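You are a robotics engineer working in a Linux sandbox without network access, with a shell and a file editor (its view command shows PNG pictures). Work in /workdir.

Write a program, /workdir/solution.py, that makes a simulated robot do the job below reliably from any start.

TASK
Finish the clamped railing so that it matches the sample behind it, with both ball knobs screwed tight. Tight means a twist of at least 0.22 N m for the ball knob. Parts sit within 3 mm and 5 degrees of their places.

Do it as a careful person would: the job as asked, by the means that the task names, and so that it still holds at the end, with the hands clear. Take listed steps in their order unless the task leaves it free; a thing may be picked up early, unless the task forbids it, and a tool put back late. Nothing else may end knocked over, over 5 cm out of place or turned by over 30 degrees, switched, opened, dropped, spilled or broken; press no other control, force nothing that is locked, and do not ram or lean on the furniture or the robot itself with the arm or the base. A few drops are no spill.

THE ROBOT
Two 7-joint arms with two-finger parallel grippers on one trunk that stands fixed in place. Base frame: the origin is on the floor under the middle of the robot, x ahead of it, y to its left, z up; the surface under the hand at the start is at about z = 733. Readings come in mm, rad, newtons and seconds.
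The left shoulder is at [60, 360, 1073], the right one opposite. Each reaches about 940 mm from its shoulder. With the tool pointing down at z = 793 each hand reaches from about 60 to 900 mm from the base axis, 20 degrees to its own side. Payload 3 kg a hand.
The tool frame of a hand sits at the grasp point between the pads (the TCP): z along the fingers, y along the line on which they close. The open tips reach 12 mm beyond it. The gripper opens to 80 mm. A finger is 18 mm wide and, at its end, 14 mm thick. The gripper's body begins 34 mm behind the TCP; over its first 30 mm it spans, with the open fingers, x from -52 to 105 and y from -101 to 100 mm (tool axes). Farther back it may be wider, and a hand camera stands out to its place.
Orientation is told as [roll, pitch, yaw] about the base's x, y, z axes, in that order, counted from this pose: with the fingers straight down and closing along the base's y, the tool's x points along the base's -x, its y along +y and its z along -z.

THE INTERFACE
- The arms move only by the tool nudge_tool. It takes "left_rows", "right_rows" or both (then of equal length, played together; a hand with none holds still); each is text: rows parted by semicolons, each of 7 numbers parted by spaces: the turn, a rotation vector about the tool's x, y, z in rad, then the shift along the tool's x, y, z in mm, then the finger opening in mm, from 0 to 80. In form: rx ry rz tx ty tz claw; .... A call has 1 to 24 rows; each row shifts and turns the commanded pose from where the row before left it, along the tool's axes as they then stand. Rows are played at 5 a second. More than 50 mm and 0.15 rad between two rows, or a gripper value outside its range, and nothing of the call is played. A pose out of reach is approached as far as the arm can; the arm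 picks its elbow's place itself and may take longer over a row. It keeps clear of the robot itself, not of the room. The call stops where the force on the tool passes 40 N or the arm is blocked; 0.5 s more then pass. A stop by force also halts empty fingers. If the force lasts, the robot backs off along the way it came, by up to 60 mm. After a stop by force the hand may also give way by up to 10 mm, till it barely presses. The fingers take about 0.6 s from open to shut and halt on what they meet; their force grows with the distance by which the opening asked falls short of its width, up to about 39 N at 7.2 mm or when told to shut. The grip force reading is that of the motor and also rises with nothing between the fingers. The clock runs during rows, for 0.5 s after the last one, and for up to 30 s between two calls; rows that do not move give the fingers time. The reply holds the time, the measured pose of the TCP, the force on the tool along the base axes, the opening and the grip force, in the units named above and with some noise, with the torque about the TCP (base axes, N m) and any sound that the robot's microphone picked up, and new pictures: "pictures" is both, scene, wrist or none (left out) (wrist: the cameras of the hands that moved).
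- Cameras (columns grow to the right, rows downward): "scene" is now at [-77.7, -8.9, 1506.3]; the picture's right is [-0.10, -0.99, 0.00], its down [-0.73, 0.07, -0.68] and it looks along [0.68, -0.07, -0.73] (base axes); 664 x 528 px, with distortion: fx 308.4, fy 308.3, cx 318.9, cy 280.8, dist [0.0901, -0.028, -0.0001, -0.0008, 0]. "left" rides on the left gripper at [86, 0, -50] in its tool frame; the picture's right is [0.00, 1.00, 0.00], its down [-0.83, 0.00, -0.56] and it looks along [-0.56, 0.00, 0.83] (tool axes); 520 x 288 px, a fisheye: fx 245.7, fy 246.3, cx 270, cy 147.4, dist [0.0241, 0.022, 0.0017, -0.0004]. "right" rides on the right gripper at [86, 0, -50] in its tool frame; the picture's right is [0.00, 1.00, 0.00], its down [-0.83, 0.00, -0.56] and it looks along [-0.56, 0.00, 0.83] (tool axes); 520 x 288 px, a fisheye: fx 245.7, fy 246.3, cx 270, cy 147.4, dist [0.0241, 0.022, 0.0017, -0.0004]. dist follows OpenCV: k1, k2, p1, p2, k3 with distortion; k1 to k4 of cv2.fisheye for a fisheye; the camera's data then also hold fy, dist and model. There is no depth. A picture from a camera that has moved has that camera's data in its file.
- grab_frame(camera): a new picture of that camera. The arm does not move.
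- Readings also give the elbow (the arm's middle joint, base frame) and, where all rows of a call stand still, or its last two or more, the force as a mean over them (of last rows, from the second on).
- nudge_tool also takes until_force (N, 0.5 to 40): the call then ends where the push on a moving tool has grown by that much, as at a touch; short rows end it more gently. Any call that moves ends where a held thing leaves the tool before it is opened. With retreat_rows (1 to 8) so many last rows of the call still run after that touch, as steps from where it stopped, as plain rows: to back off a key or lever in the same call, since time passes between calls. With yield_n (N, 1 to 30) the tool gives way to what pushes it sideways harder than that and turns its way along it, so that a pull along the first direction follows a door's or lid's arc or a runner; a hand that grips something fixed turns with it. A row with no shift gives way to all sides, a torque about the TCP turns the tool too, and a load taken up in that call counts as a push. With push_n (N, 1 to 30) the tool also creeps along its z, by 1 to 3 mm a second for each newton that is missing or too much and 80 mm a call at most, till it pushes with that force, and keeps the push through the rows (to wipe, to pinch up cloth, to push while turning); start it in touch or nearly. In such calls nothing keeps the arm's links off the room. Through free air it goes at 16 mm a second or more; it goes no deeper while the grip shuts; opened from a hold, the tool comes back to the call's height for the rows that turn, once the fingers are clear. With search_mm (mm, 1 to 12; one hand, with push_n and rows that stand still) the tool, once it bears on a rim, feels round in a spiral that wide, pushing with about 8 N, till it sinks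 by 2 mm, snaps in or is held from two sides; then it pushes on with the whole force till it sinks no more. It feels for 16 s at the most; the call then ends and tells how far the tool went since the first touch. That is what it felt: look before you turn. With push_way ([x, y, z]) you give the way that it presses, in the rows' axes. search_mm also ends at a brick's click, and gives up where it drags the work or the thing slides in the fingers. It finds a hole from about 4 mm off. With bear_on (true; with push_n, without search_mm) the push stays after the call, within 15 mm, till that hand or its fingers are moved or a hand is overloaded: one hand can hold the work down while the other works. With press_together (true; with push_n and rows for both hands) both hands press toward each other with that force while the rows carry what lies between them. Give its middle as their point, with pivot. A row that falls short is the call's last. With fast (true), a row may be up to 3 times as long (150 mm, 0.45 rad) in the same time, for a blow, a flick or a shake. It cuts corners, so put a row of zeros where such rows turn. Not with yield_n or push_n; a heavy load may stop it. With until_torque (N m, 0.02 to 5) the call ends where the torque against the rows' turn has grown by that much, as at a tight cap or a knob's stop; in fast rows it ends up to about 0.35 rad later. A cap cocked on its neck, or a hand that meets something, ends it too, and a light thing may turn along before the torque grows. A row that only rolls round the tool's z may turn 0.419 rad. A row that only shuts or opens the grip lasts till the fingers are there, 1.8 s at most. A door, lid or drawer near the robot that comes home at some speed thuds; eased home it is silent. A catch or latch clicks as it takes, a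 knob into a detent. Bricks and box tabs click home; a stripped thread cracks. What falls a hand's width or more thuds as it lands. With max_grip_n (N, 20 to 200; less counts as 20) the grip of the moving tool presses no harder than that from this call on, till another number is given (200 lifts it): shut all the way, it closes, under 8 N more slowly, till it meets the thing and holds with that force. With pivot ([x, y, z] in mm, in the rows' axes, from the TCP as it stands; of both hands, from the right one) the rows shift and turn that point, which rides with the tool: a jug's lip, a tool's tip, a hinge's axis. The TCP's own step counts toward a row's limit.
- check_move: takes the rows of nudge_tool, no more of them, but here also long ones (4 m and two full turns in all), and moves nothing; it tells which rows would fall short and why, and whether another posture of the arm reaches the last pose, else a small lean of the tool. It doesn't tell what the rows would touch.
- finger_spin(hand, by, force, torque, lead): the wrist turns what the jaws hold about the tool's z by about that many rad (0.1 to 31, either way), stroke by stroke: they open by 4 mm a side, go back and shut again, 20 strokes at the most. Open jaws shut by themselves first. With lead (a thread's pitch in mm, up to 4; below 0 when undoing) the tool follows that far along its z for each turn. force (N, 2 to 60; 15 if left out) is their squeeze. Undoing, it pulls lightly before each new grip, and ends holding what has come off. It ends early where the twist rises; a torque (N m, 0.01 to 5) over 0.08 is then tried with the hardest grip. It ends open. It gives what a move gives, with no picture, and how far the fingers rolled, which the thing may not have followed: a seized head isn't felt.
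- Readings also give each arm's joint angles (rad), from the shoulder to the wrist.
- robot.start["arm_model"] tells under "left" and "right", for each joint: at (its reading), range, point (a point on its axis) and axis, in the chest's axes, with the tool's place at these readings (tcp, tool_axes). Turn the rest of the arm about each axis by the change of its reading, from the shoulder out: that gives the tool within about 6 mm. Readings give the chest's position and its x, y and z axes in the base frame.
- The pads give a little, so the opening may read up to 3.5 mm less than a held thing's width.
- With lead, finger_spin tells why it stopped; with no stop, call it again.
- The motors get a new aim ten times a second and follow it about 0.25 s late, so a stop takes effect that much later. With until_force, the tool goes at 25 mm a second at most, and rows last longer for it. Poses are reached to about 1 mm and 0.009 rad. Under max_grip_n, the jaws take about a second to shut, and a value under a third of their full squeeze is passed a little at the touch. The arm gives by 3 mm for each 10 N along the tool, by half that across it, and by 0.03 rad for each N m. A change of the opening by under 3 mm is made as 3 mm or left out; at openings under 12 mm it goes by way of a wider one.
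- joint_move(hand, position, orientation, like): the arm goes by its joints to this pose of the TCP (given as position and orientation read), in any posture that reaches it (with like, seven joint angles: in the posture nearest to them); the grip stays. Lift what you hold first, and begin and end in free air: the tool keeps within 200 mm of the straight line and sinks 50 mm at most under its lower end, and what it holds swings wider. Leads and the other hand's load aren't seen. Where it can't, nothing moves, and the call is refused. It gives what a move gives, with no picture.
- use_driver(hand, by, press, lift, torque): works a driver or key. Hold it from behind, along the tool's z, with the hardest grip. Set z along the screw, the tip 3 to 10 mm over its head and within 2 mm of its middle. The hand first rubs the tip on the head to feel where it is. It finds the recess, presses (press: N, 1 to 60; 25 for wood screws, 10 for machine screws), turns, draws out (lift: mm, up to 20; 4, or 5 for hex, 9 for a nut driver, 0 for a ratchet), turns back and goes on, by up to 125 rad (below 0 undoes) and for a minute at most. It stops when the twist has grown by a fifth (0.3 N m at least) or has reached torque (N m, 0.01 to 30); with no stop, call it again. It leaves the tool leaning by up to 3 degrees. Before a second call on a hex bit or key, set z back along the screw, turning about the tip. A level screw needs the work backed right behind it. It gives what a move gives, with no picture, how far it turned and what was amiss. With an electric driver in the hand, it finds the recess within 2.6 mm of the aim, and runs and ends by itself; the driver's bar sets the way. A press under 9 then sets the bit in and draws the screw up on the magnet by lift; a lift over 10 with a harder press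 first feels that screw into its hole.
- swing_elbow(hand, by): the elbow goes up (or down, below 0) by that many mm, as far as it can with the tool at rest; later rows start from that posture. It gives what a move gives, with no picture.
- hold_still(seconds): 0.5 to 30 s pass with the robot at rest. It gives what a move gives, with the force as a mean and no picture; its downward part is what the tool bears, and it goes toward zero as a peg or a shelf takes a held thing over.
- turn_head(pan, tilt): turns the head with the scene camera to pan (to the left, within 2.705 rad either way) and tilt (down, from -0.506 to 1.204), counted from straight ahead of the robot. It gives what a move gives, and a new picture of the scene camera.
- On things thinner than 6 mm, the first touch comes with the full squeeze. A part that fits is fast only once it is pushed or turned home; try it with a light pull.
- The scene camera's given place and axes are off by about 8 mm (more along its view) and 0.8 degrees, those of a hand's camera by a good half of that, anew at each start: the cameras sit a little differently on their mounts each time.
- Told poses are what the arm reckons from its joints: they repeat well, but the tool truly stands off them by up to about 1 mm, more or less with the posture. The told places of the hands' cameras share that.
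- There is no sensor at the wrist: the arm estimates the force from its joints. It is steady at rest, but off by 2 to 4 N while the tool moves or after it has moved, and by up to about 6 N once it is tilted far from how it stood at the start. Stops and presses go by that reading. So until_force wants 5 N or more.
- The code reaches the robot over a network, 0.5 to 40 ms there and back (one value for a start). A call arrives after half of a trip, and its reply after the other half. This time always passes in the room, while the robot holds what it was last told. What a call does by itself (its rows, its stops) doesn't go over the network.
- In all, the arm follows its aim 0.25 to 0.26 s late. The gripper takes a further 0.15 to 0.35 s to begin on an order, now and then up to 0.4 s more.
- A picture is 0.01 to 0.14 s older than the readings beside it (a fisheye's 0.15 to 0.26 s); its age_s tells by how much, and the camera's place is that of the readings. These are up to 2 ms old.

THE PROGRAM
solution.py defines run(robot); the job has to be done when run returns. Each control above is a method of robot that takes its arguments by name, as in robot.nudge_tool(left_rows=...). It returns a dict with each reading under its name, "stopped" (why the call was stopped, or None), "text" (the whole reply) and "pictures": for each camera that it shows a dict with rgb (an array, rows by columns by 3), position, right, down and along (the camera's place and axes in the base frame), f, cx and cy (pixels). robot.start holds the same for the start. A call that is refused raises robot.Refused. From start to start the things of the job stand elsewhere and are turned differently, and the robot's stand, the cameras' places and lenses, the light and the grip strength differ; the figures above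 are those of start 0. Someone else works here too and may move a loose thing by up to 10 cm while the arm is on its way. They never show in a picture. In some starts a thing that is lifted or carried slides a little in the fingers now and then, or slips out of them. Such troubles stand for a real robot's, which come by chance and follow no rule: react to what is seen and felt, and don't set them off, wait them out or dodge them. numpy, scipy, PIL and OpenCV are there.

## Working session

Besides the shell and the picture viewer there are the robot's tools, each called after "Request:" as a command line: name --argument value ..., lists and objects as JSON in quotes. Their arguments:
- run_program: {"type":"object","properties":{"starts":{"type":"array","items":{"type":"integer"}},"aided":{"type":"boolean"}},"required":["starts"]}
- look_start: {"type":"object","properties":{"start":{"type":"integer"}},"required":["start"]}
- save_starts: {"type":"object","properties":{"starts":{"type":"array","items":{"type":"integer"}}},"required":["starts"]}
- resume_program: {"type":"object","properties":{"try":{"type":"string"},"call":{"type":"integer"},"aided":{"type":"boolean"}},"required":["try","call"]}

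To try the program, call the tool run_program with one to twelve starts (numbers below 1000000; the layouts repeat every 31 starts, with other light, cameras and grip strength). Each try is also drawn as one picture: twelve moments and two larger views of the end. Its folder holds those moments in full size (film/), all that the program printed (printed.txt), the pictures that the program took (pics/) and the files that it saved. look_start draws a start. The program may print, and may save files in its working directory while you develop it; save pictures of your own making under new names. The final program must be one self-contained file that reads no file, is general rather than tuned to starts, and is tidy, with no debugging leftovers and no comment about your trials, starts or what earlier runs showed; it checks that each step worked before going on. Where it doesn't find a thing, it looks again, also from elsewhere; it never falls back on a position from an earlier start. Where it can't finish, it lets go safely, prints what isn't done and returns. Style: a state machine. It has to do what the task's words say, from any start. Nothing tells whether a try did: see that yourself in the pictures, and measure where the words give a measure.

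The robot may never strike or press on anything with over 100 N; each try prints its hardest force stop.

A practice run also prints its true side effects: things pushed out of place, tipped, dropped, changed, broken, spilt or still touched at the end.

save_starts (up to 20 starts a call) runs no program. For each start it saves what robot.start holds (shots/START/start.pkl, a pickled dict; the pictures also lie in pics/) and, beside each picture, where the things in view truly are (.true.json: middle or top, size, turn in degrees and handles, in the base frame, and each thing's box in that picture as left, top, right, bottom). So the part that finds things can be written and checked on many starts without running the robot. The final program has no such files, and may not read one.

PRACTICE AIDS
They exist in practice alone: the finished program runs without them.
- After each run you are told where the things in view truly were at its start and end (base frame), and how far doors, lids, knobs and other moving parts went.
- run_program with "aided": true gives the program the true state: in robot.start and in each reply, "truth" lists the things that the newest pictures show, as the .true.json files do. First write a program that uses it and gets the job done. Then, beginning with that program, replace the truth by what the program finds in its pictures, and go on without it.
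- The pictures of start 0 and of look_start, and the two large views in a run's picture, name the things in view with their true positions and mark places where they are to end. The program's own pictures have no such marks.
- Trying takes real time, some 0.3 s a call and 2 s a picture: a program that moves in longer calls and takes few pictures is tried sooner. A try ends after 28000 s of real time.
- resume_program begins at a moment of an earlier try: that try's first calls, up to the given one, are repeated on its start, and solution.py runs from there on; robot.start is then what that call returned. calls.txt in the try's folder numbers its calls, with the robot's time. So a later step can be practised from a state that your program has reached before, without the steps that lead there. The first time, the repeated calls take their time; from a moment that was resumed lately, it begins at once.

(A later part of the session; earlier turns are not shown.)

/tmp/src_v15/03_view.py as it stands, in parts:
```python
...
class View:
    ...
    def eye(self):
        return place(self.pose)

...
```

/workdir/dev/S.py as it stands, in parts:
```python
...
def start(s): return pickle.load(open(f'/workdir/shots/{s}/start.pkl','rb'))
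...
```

View /workdir/runs/047_start1159/film.png

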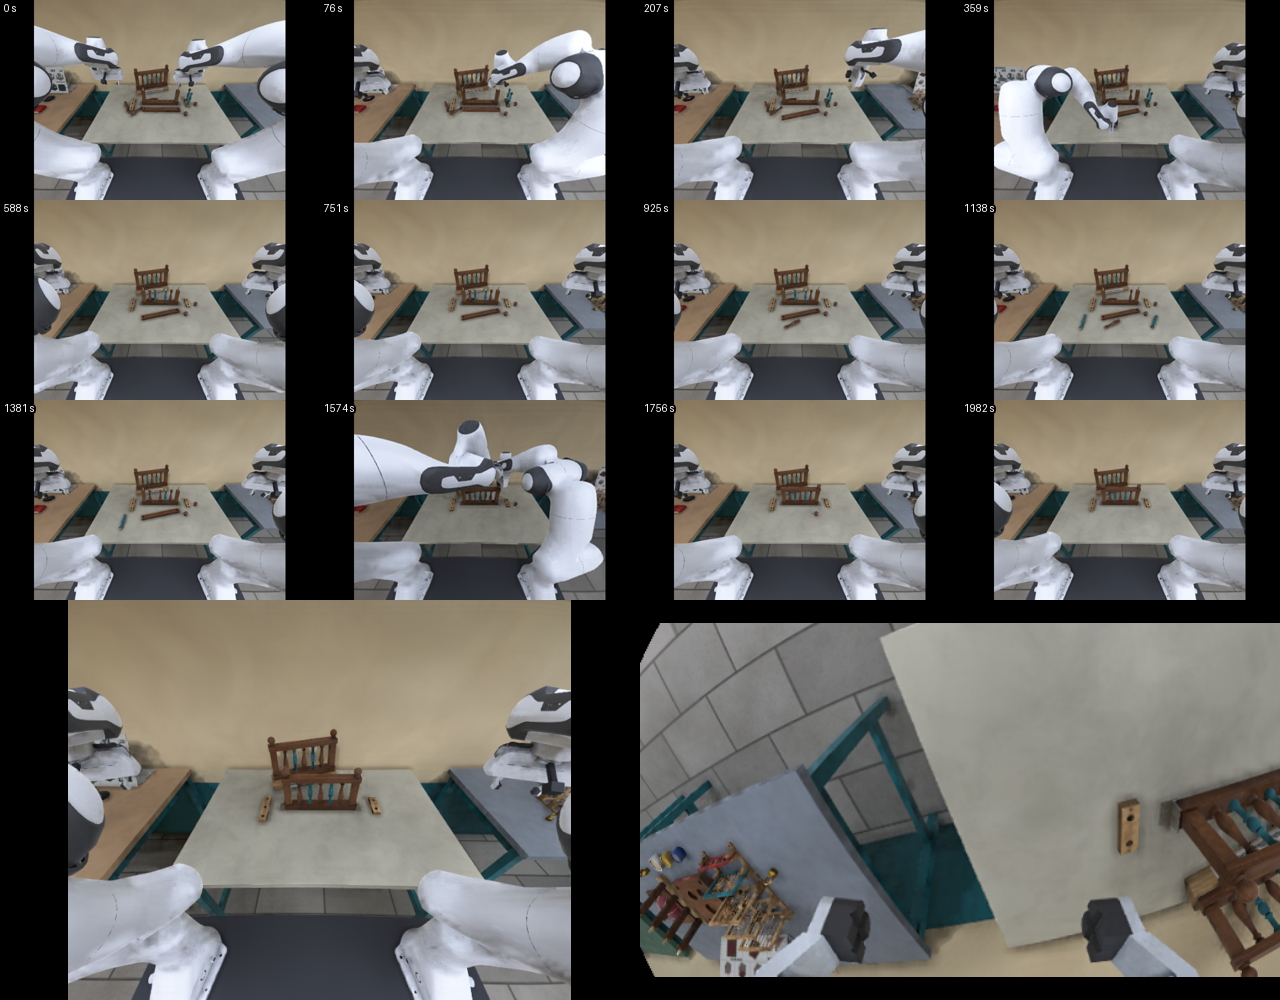

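View /workdir/runs/047_start1162/film.png

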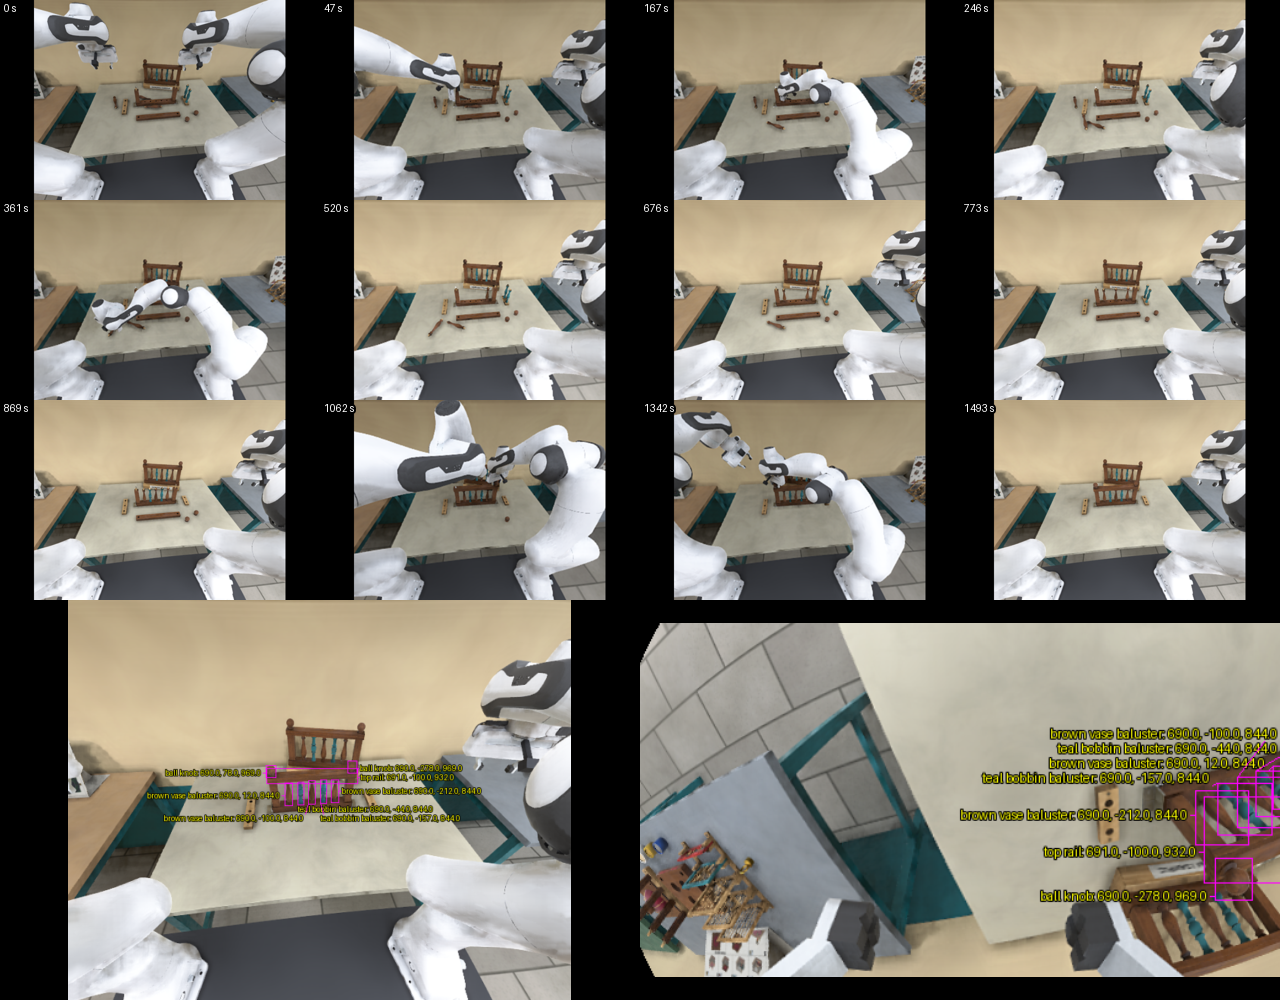

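```bash
cd /workdir; python3 - <<'E'
from PIL import Image, ImageDraw
import glob, os
tiles=[]
for s in range(1157,1167):
    fs=sorted(glob.glob(f'runs/047_start{s}/film/*.png'))
    im=Image.open(fs[-1]).convert('RGB')
    w,h=im.size
    c=im.crop((int(w*0.35),int(h*0.25),int(w*0.67),int(h*0.62))).resize((500,400),Image.LANCZOS)
    ImageDraw.Draw(c).text((5,5),str(s),fill=(255,0,0))
    tiles.append(c)
W=Image.new('RGB',(500*4,400*3))
for i,t in enumerate(tiles): W.paste(t,((i%4)*500,(i//4)*400))
W.save('/tmp/ends047.png')
d='runs/047_start1159/pics/'
fs=sorted(glob.glob(d+'*.png'))
print([os.path.basename(f)[:-4] for f in fs[-30:]])
ims=[Image.open(d+n+'.png').convert('RGB') for n in ('713_left','714_right')]
sc=Image.open(d+'719_scene.png').convert('RGB'); print(sc.size)
W=Image.new('RGB',(2080,576+700))
for i,im in enumerate(ims): W.paste(im.resize((1040,576),Image.LANCZOS),(i*1040,0))
W.paste(sc.crop((220,150,440,300)).resize((1026,700),Image.LANCZOS),(0,576))
W.save('/tmp/end1159.png')
E
ls dev; ls dev/src
```

```text
['612_right', '614_right', '620_right', '622_right', '624_left', '630_right', '631_left', '635_scene', '637_right', '639_right', '645_right', '647_right', '649_left', '661_right', '662_left', '666_scene', '668_right', '670_right', '676_right', '678_right', '684_right', '687_scene', '689_left', '691_left', '697_left', '699_left', '702_right', '713_left', '714_right', '719_scene']
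(664, 528)
S.py
a.png
b.png
build.py
cam0.py
col.py
col2.py
d0.npy
dryrun.py
e200.py
e201.py
e202.py
e203.py
e204.py
e205.py
e206.py
e207.py
e208.py
e209.py
e210.py
ed.py
fix2.py
kin0.py
lg.sh
lib0.py
m0.png
m1.png
m1.py
mont.py
rs.py
sb.sh
src
t1.py
t10.py
t100.py
t101.py
t102.py
t103.py
t104.py
t105.py
t106.py
t107.py
t108.py
t109.py
t11.py
t110.py
t111.py
t112.py
t113.py
t114.py
t115.py
t116.py
t117.py
t118.py
t119.py
t12.py
t120.py
t13.py
t14.py
t15.py
t16.py
t17.py
t18.py
t19.py
t2.py
t20.py
t21.py
t22.py
t23.py
t24.py
t25.py
t26.py
t27.py
t28.py
t29.py
t3.py
t30.py
t31.py
t32.py
t33.py
t34.py
t35.py
t36.py
t37.py
t37b.py
t38.py
t39.py
t4.py
t40.py
t41.py
t42.py
t43.py
t44.py
t45.py
t46.py
t47.py
t48.py
t49.py
t5.py
t50.py
t51.py
t52.py
t53.py
t54.py
t55.py
t56.py
t57.py
t58.py
t59.py
t6.py
t60.py
t61.py
t62.py
t63.py
t64.py
t65.py
t66.py
t67.py
t68.py
t69.py
t7.py
t70.py
t71.py
t72.py
t73.py
t8.py
t80.py
t81.py
t82.py
t83.py
t84.py
t85.py
t86.py
t87.py
t88.py
t9.py
tail_collect.py
tail_drag.py
tail_edge.py
tail_few.py
tail_hand.py
tail_log.py
tail_probe.py
tail_state.py
tail_study.py
tail_survey.py
tidy1.py
tile.py
01_base.py
02_shapes.py
03_view.py
04_find.py
05_arm.py
06_grips.py
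07_rig.py
08_scene.py
09_tactics.py
10_job.py
```

View /tmp/ends047.png

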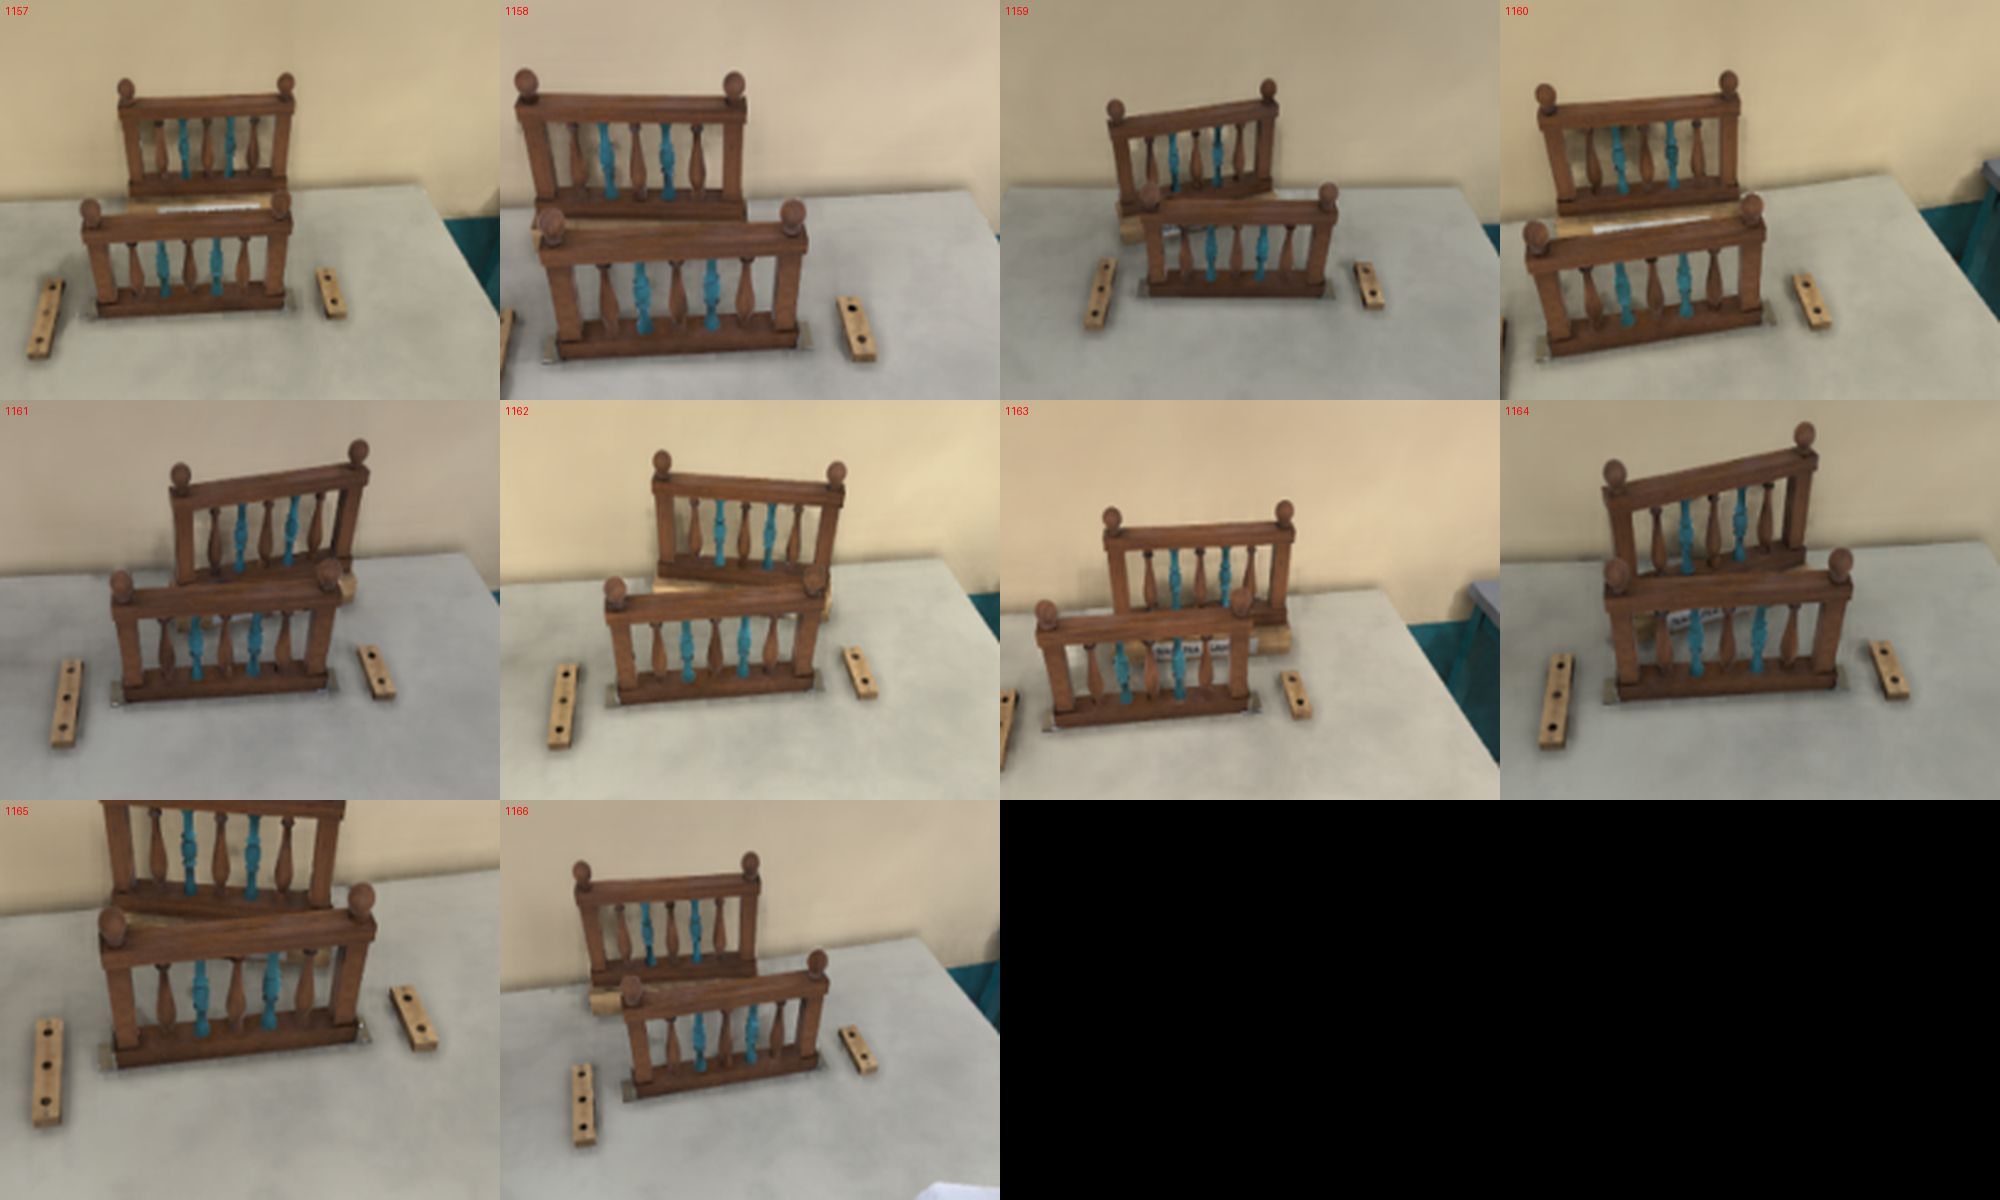

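View /tmp/end1159.png

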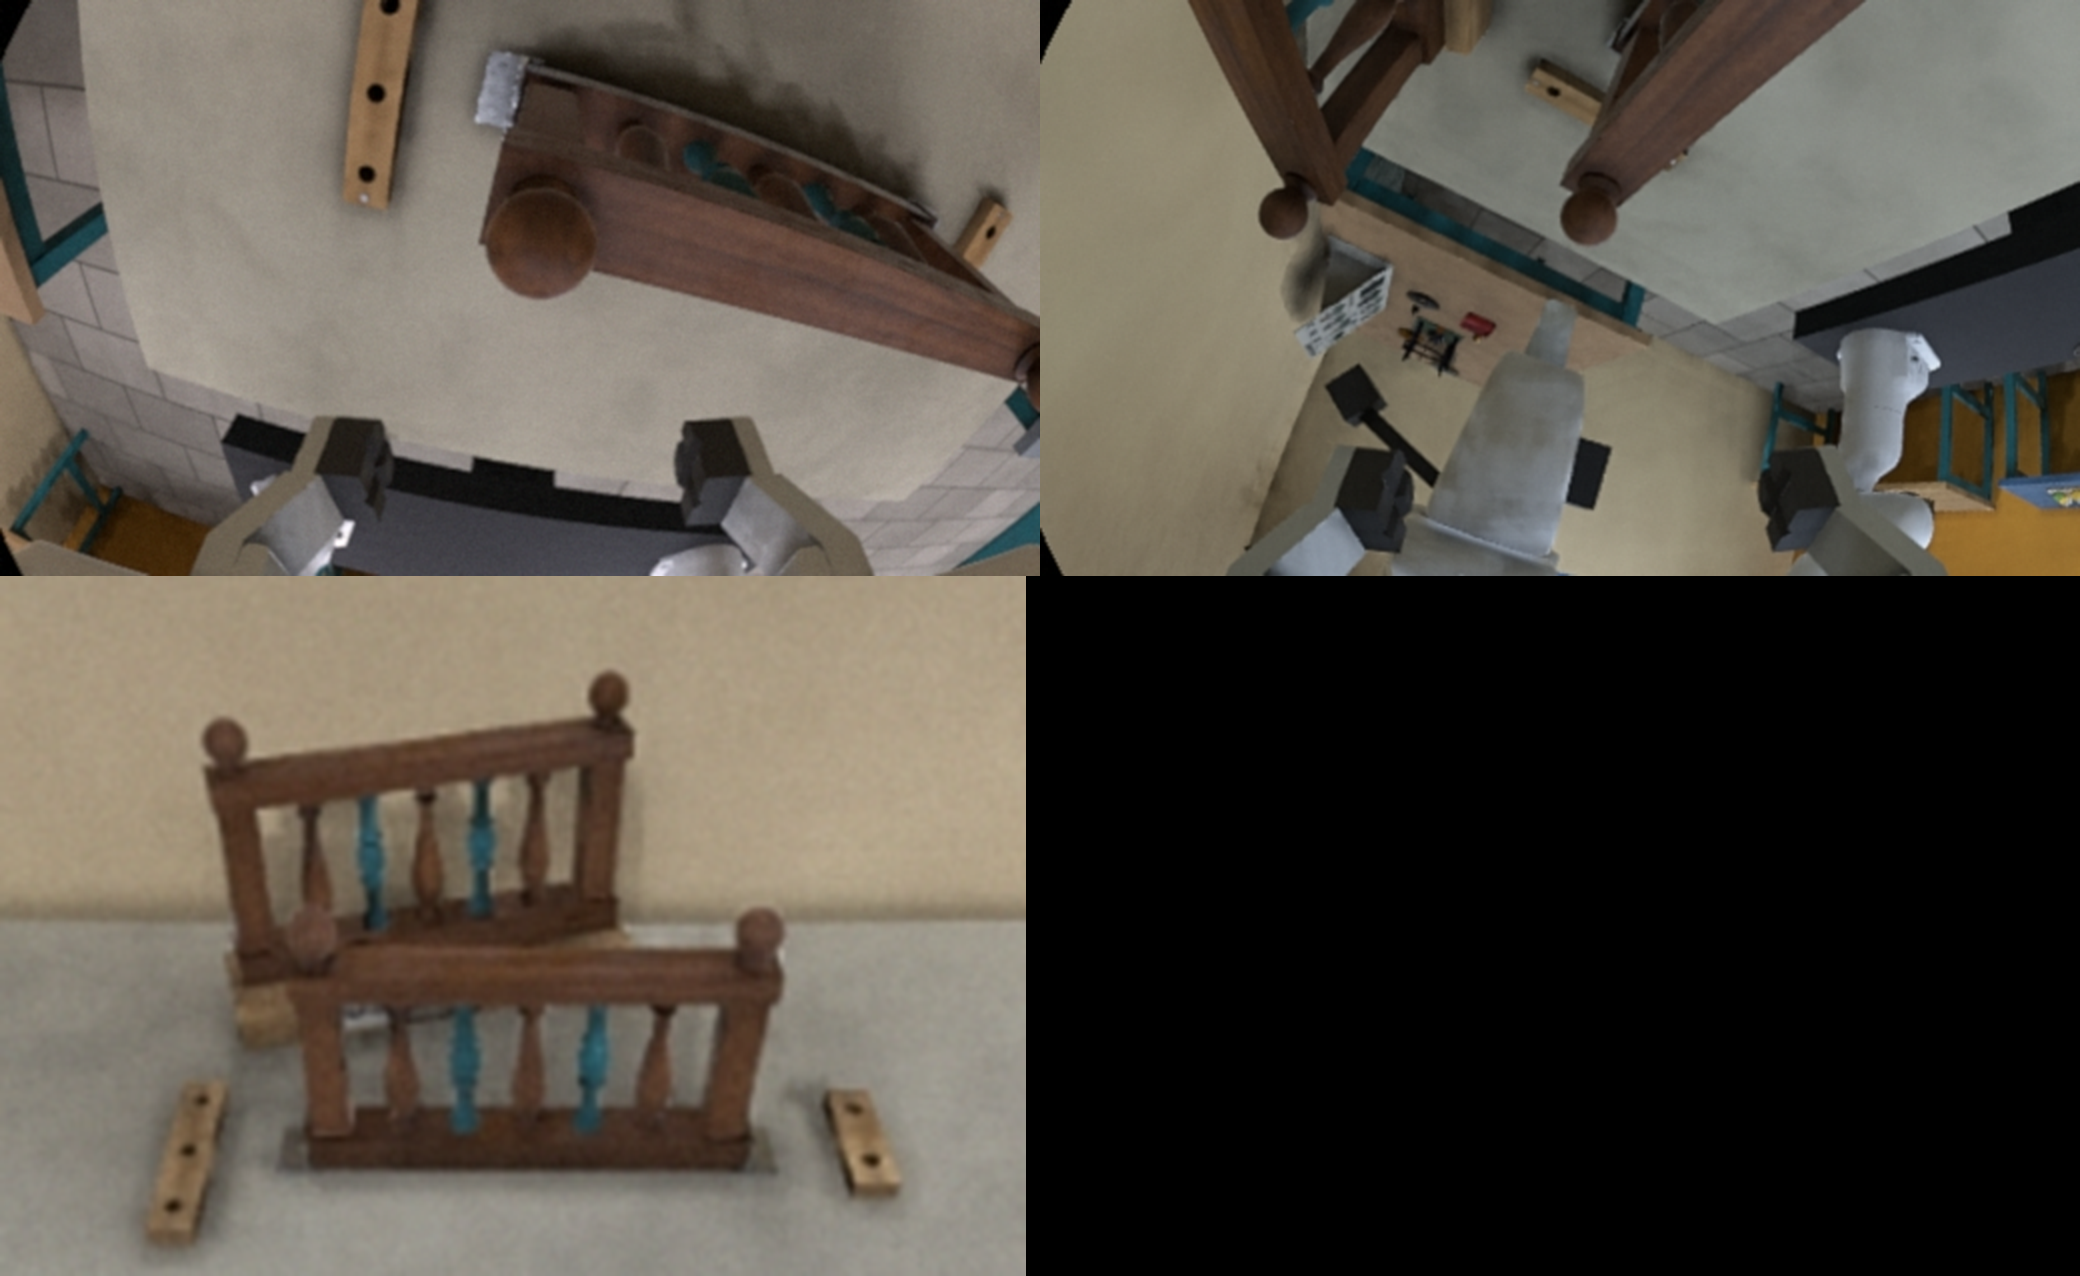

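```bash
cd /workdir; cat runs/047_start1159/pics/713_left.json; echo; grep -n "does not come tight" -B45 -A25 solution.py | sed -n 1,110p; grep -n "^BALL\|^KNOB" solution.py; grep -v "nudge_tool$\|grab_frame$\|check_move$" runs/047_start1162/calls.txt | tail -40
```

```text
{"position": [823.1, 148.0, 1121.8], "right": [0.2496, -0.9681, -0.0225], "down": [-0.7933, -0.2177, 0.5687], "along": [-0.5554, -0.1241, -0.8223], "f": 245.7, "cx": 270.0, "cy": 147.4, "fy": 246.3, "dist": [0.0241, 0.022, 0.0017, -0.0004], "model": "fisheye", "age_s": 0.166}
2466-        rig, hand = self.rig, self.step.hold.hand
2467-        if not 9 <= above < 17:
2468-            return 3 < above < 9
2469-        before = place(rig.tool(hand))[2]
2470-        felt = rig.play(hand, [], push_n=10, search_mm=5)
2471-        self.check_held()
2472-        return "sank" in (felt or "") and 2 < above - before + place(rig.tool(hand))[2] < 11.5
2473-
2474-    def rise(self, hand, height):
2475-        """Lifts a hand gently; as the force reading jumps when a load comes off, one stop does not end it."""
2476-        goal = shifted(self.rig.aims[hand], height * UP)
2477-        if all(self.rig.glide(hand, goal, until_force=20) for _ in range(3)):
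2478-            raise Setback(f"the {hand} hand is caught")
2479-
2480-    def confirm(self):
2481-        """Checks by sight that the part sits in its seat."""
2482-        part, views = self.step.part, self.close_views()
2483-        fit = fit_shape(part.shape, part.pose, views, self.scene.things(part), near_prior(part.pose, 2, 0.02),
2484-                        (8, 5, 3, 2))
2485-        if fit.support < 0.55 or apart(part.shape, fit.pose, part.pose) > 4:
2486-            raise Setback(f"the {part.shape.name} does not sit in its place")
2487-
2488-    def release(self):
2489-        part, seat = self.step.part, self.step.seat
2490-        self.let_go()
2491-        seat.part, part.pose = part, self.scene.frame @ seat.local
2492-        self.confirm()
2493-        return self.choose
2494-
2495-    def screw(self):
2496-        """Turns the knob down its stud till the twist has twice reached the mark."""
2497-        rig, part, seat, hand = self.rig, self.step.part, self.step.seat, self.step.hold.hand
2498-        seat.part, part.pose, self.held = part, self.scene.frame @ seat.local, None
2499-        marks = 0
2500-        for _ in range(10):
2501-            reply = rig.call("finger_spin", hand=hand, by=14, force=15, torque=self.TIGHT_TWIST, lead=self.THREAD_PITCH)
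2502-            rig.settle_aim(hand, rig.tool(hand))
2503-            rig.openings[hand] = rig.width(hand)
2504-            why = reply["stopped"] or ""
2505-            marks = marks + 1 if "torque asked" in why else 0
2506-            if marks == 2 or "nothing" in why:
2507-                break
2508-        self.let_go()
2509-        self.confirm()
2510-        if marks < 2:
2511:            raise Setback("the ball knob does not come tight")
2512-        seat.tight = True
2513-        return self.choose
2514-
2515-    def return_to_knob(self):
2516-        """Takes a hand back to a knob that is on its stud but not known to be tight."""
2517-        scene, rig = self.scene, self.rig
2518-        seat = next(seat for seat in scene.seats if seat.shape is KNOB and seat.part and not seat.tight)
2519-        for hold in self.planner.holds(KNOB, seat.part.pose, scene.terrain(seat.part), fitting_grips(seat)):
2520-            if rig.reaches(hold.hand, approach_stops(hold.tool), scene.terrain()):
2521-                self.step = Step(seat.part, hold, seat)
2522-                high, _, tool = approach_stops(hold.tool)
2523-                rig.travel(hold.hand, high, scene.terrain(), opening=hold.opening)
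2524-                if rig.glide(hold.hand, tool, until_force=10):
2525-                    raise Setback("the fingers met something beside the ball knob")
2526-                return self.screw
2527-        raise Setback("there is no way back to the ball knob")
2528-
2529-    # ------------------------------------------------------------ ending
2530-
2531-    def finish(self):
2532-        print("The railing is finished and both ball knobs are tight.")
2533-        return None
2534-
2535-    def recover(self, setback):
2536-        print(f"Setback: {setback}.")
168:BALL = [(0.5 + 19.6 * np.sin(a), 19.6 * np.cos(a)) for a in np.radians(np.arange(-63, 82, 18))] + [(20, 0.5)]
169:KNOB = Shape("ball knob", [turned(BALL, "brown"), turned([(-28, 15.9), (-24, 15.9), (-17, 9.5)], "brown")], round_=True)
170:KNOB_BASE = 28.0
2 4.6 s joint_move
4 8.6 s joint_move
26 52.6 s joint_move
43 88.0 s joint_move
108 247.1 s joint_move
143 324.1 s joint_move
167 375.9 s joint_move
177 408.0 s joint_move
186 423.0 s joint_move
202 459.5 s joint_move
212 485.0 s joint_move
222 520.5 s joint_move
231 535.3 s joint_move
268 613.4 s joint_move
290 655.1 s joint_move
307 696.3 s joint_move
316 716.7 s joint_move
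438 998.9 s finger_spin
439 1061.7 s finger_spin
440 1113.3 s finger_spin
441 1122.8 s finger_spin
442 1124.8 s finger_spin
455 1150.6 s joint_move
474 1199.1 s finger_spin
475 1233.3 s finger_spin
486 1256.4 s joint_move
505 1341.5 s finger_spin
506 1405.7 s finger_spin
507 1457.3 s finger_spin
508 1472.9 s finger_spin
517 1492.8 s joint_move
```

```bash
cd /workdir; cat > /tmp/meas.py <<'E'
import json, glob, os, re, numpy as np, cv2
from PIL import Image
from scipy.optimize import minimize
from scipy.ndimage import map_coordinates, gaussian_filter
def load(p):
    c=json.load(open(p+'.json')); c['im']=np.array(Image.open(p+'.png').convert('RGB')).astype(float)
    c['g']=gaussian_filter(c['im'],(0.7,0.7,0)); return c
def proj(c,P):
    R=np.array([c['right'],c['down'],c['along']]); q=(P-np.array(c['position']))@R.T
    K=np.array([[c['f'],0,c['cx']],[0,c['fy'],c['cy']],[0,0,1]])
    return cv2.fisheye.projectPoints(q.reshape(-1,1,3),np.zeros(3),np.zeros(3),K,np.array(c['dist']))[0].reshape(-1,2)
def rim(c,X,r):
    d=X-np.array(c['position']); L=np.linalg.norm(d); d/=L
    u=np.cross(d,[0,0,1.]); u/=np.linalg.norm(u); v=np.cross(d,u)
    a=np.linspace(0,2*np.pi,72,endpoint=False)
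    return proj(c,X-d*r*r/L+r*np.sqrt(1-r*r/L/L)*(np.outer(np.cos(a),u)+np.outer(np.sin(a),v)))
def edge(c,X):
    s=lambda p: np.stack([map_coordinates(c['g'][...,k],[p[:,1],p[:,0]],order=1,mode='nearest') for k in range(3)],1)
    return np.minimum(np.abs(s(rim(c,X,20.4))-s(rim(c,X,18.8))).sum(1),120).mean()
def measure(cs,X0):
    best=min((minimize(lambda X:-sum(edge(c,X) for c in cs),X0+o,method='Nelder-Mead',options=dict(initial_simplex=X0+o+np.vstack([np.zeros(3),2*np.eye(3)]),xatol=.05,fatol=.02)) for o in np.vstack([np.zeros(3),4*np.eye(3),-4*np.eye(3)])),key=lambda r:r.fun)
    return best.x
tiles=[]
for run,x0,y0 in (('047_start1159',740,-50),('047_start1157',690,0),('047_start1163',790,0),('047_start1164',690,-100),('047_start1162',690,-100)):
    names=sorted(p[:-4] for p in glob.glob(f'runs/{run}/pics/*.png') if 'scene' not in p)
    pairs=[(a,b) for a,b in zip(names,names[1:]) if int(os.path.basename(b)[:3])-int(os.path.basename(a)[:3])==1 and a[-4:]!=b[-4:]]
    seen=set()
    for a,b in pairs[::-1][:4]:
        cs=[load(a),load(b)]
        side=min((1,-1),key=lambda s:min(np.linalg.norm(np.array(c['position'])-[x0,y0+s*178,973]) for c in cs))
        if side in seen: continue
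        seen.add(side)
        X0=np.array([x0,y0+side*178,973.]); X=measure(cs,X0)
        print(run,os.path.basename(a),os.path.basename(b),side,np.round(X-X0,1))
        if '1159' in run:
            for c in cs:
                im=cv2.resize(c['im'].astype(np.uint8),None,fx=5,fy=5,interpolation=cv2.INTER_CUBIC)
                p=(rim(c,X0,19.6)+.5)*5-.5
                for q in p[::2]: cv2.circle(im,tuple(int(v) for v in q),2,(0,255,0),-1)
                m=p.mean(0).astype(int); tiles.append(Image.fromarray(im).crop((m[0]-220,m[1]-220,m[0]+220,m[1]+220)))
W=Image.new('RGB',(440*len(tiles),440))
for i,t in enumerate(tiles): W.paste(t,(440*i,0))
W.save('/tmp/knobs1159.png')
E
python3 /tmp/meas.py
```

```text
047_start1159 713_left 714_right 1 [ 1.9  3.3 -3.1]
047_start1159 661_right 662_left -1 [0.1 1.5 3.5]
047_start1157 383_left 384_right 1 [ 3.8 -2.2 -0.3]
047_start1157 330_right 331_left -1 [ 3.6 -1.7 -1.8]
047_start1163 433_left 434_right 1 [ 6.7  4.2 -1.1]
047_start1163 379_right 380_left -1 [-1.7  2.7  4.1]
047_start1164 312_right 313_left 1 [-4.1  0.5 -5.3]
047_start1164 279_right 280_left -1 [-3.   4.  -2.7]
047_start1162 558_right 559_left 1 [ 5.1  1.7 -2.2]
047_start1162 489_right 490_left -1 [0.9 2.9 6.1]
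```

View /tmp/knobs1159.png

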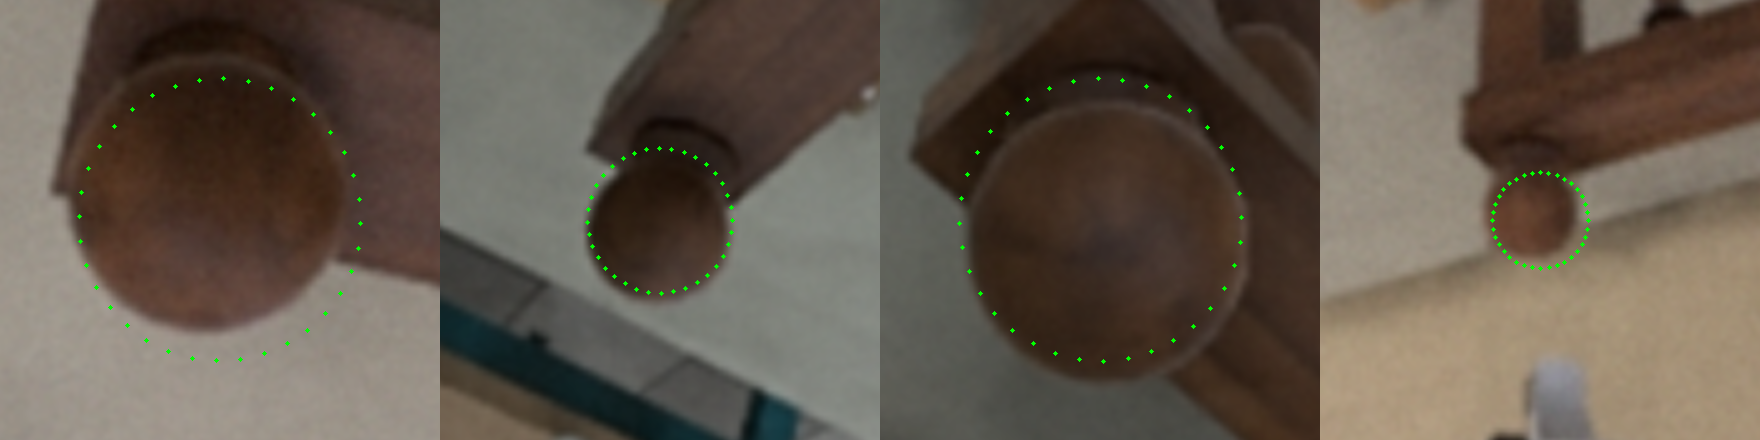

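```bash
cd /workdir; cp solution.py /tmp/final_v15.py; cp solution.py dev/final_v15.py; cat >> solution.py <<'E'


_run = run


def run(robot):
    if "truth" not in robot.start:
        return _run(robot)
    print("resumed", robot.start["truth"])
    for camera in ("left", "right", "scene"):
        print(camera, robot.grab_frame(camera=camera).get("truth"))
E
python3 -c "import ast;ast.parse(open('/workdir/solution.py').read())"; md5sum /tmp/final_v15.py
```

```text
e274c4863275e816f8d2c6dd905f2817  /tmp/final_v15.py
```

Request:
resume_program --try "047_start1159" --call 673 --aided true

```text
start 1159: the program ran to its end; ended at 1818 s after 3 calls; force stops 2, the hardest at 130 N; side effects: none; picture: runs/048_start1159/film.png
truly, at the start (base frame, mm): brown vase baluster middle [611.0, 202.0, 749.0], turned 49.0 degrees; teal bobbin baluster middle [710.0, -360.0, 828.0], turned -90.0 degrees; brown vase baluster middle [795.0, 56.0, 749.0], turned -172.0 degrees; teal bobbin baluster middle [780.0, -360.0, 828.0], turned -90.0 degrees; brown vase baluster middle [674.0, 318.0, 749.0], turned -69.0 degrees; top rail middle [634.0, -59.0, 746.0], turned -90.0 degrees; ball knob middle [571.0, -306.0, 757.0], turned -115.0 degrees; ball knob middle [713.0, -440.0, 757.0], turned -105.0 degrees
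truly, at the end (base frame, mm): 
resumed []
left []
right []
scene []
```

```bash
cd /workdir; cp /tmp/final_v15.py solution.py; md5sum solution.py runs/047_start1159/solution.py; ls runs/048_start1159 runs/048_start1159/film; wc -l runs/048_start1159/calls.txt runs/047_start1159/calls.txt; python3 - <<'E'
def rd(p):
    out=[]
    for l in open(p):
        w=l.split()
        if w and w[0].isdigit(): out.append((int(w[0]),float(w[1]),' '.join(w[3:])))
    return out
a=rd('/workdir/runs/047_start1159/calls.txt'); b=rd('/workdir/runs/048_start1159/calls.txt')
print(len(a),len(b))
prev=0
for x,y in zip(a,b):
    d=y[1]-x[1]
    if abs(d-prev)>0.35: print(x,y,round(d,1))
    prev=d
E
```

```text
e274c4863275e816f8d2c6dd905f2817  solution.py
e274c4863275e816f8d2c6dd905f2817  runs/047_start1159/solution.py
runs/048_start1159:
calls.txt
film
film.png
pics
printed.txt
solution.py

runs/048_start1159/film:
00_0s.png
01_41s.png
02_117s.png
03_184s.png
04_263s.png
05_424s.png
06_600s.png
07_947s.png
08_1125s.png
09_1314s.png
10_1689s.png
11_1818s.png
  676 runs/048_start1159/calls.txt
  678 runs/047_start1159/calls.txt
 1354 total
678 676
(457, 1206.1, 'joint_move') (457, 1205.7, 'joint_move') -0.4
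(484, 1265.5, 'joint_move') (484, 1263.8, 'joint_move') -1.7
(513, 1326.8, 'joint_move') (513, 1325.5, 'joint_move') -1.3
(521, 1340.3, 'nudge_tool') (521, 1339.4, 'nudge_tool') -0.9
(562, 1426.3, 'nudge_tool') (562, 1425.1, 'nudge_tool') -1.2
(616, 1690.2, 'finger_spin') (616, 1689.4, 'finger_spin') -0.8
(617, 1703.2, 'finger_spin') (617, 1713.8, 'finger_spin') 10.6
(633, 1733.4, 'nudge_tool') (633, 1744.6, 'nudge_tool') 11.2
(640, 1745.0, 'nudge_tool') (640, 1755.4, 'nudge_tool') 10.4
(641, 1746.9, 'nudge_tool') (641, 1757.9, 'nudge_tool') 11.0
(642, 1749.0, 'nudge_tool') (642, 1759.5, 'nudge_tool') 10.5
(643, 1751.3, 'nudge_tool') (643, 1761.0, 'nudge_tool') 9.7
(646, 1756.1, 'joint_move') (646, 1768.4, 'joint_move') 12.3
(664, 1790.0, 'nudge_tool') (664, 1803.0, 'nudge_tool') 13.0
(665, 1843.2, 'finger_spin') (665, 1805.0, 'finger_spin') -38.2
(666, 1899.0, 'finger_spin') (666, 1807.0, 'finger_spin') -92.0
(667, 1949.8, 'finger_spin') (667, 1809.0, 'finger_spin') -140.8
(668, 1962.6, 'finger_spin') (668, 1811.0, 'finger_spin') -151.6
(669, 1964.3, 'nudge_tool') (669, 1813.2, 'nudge_tool') -151.1
(674, 1974.3, 'nudge_tool') (674, 1817.6, 'grab_frame') -156.7
(675, 1975.2, 'nudge_tool') (675, 1817.6, 'grab_frame') -157.6
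(676, 1980.6, 'nudge_tool') (676, 1817.6, 'grab_frame') -163.0
```

View /workdir/runs/048_start1159/film.png

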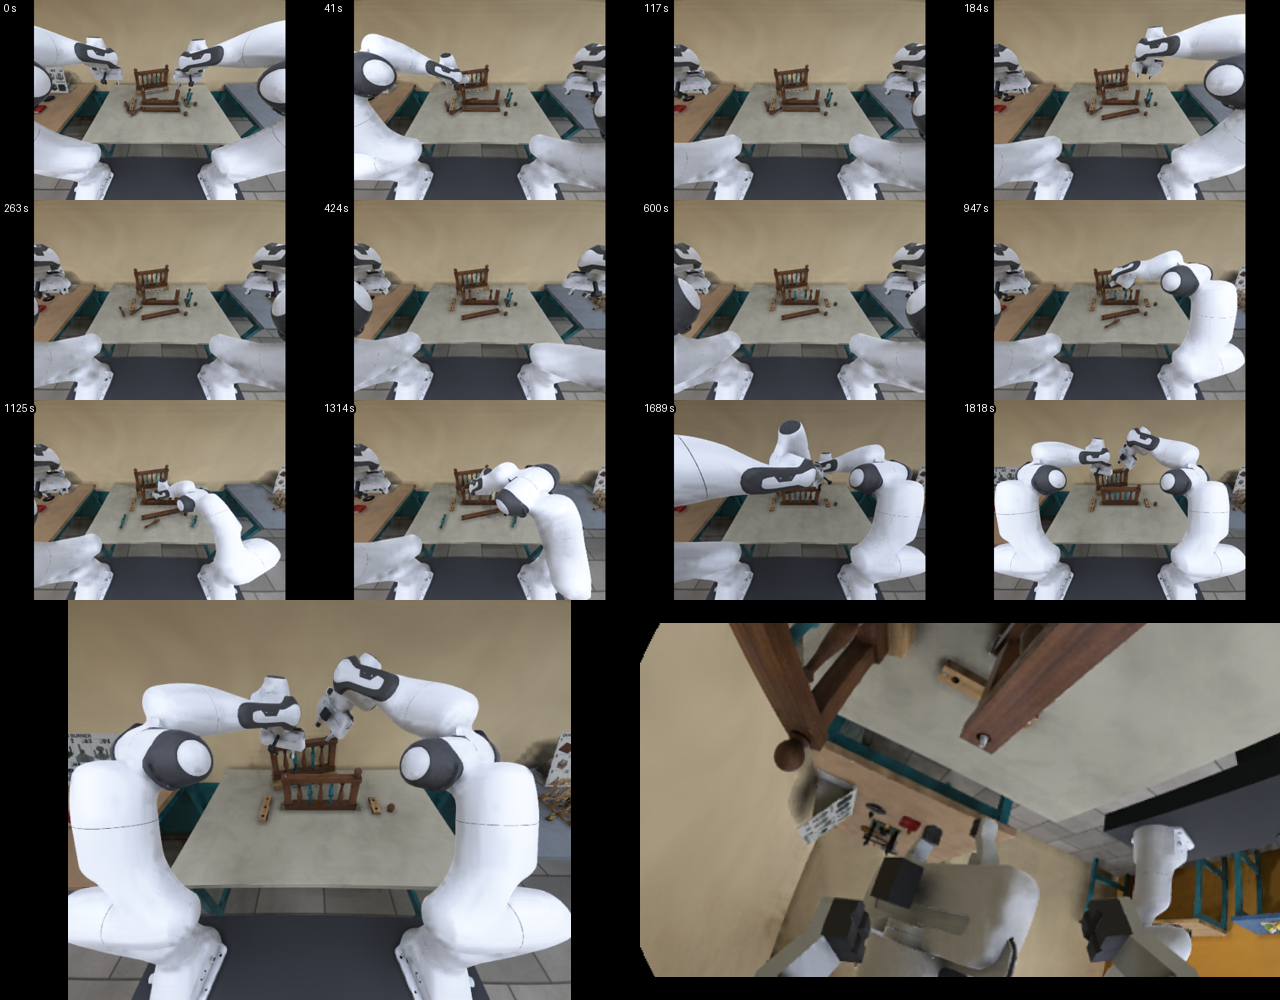

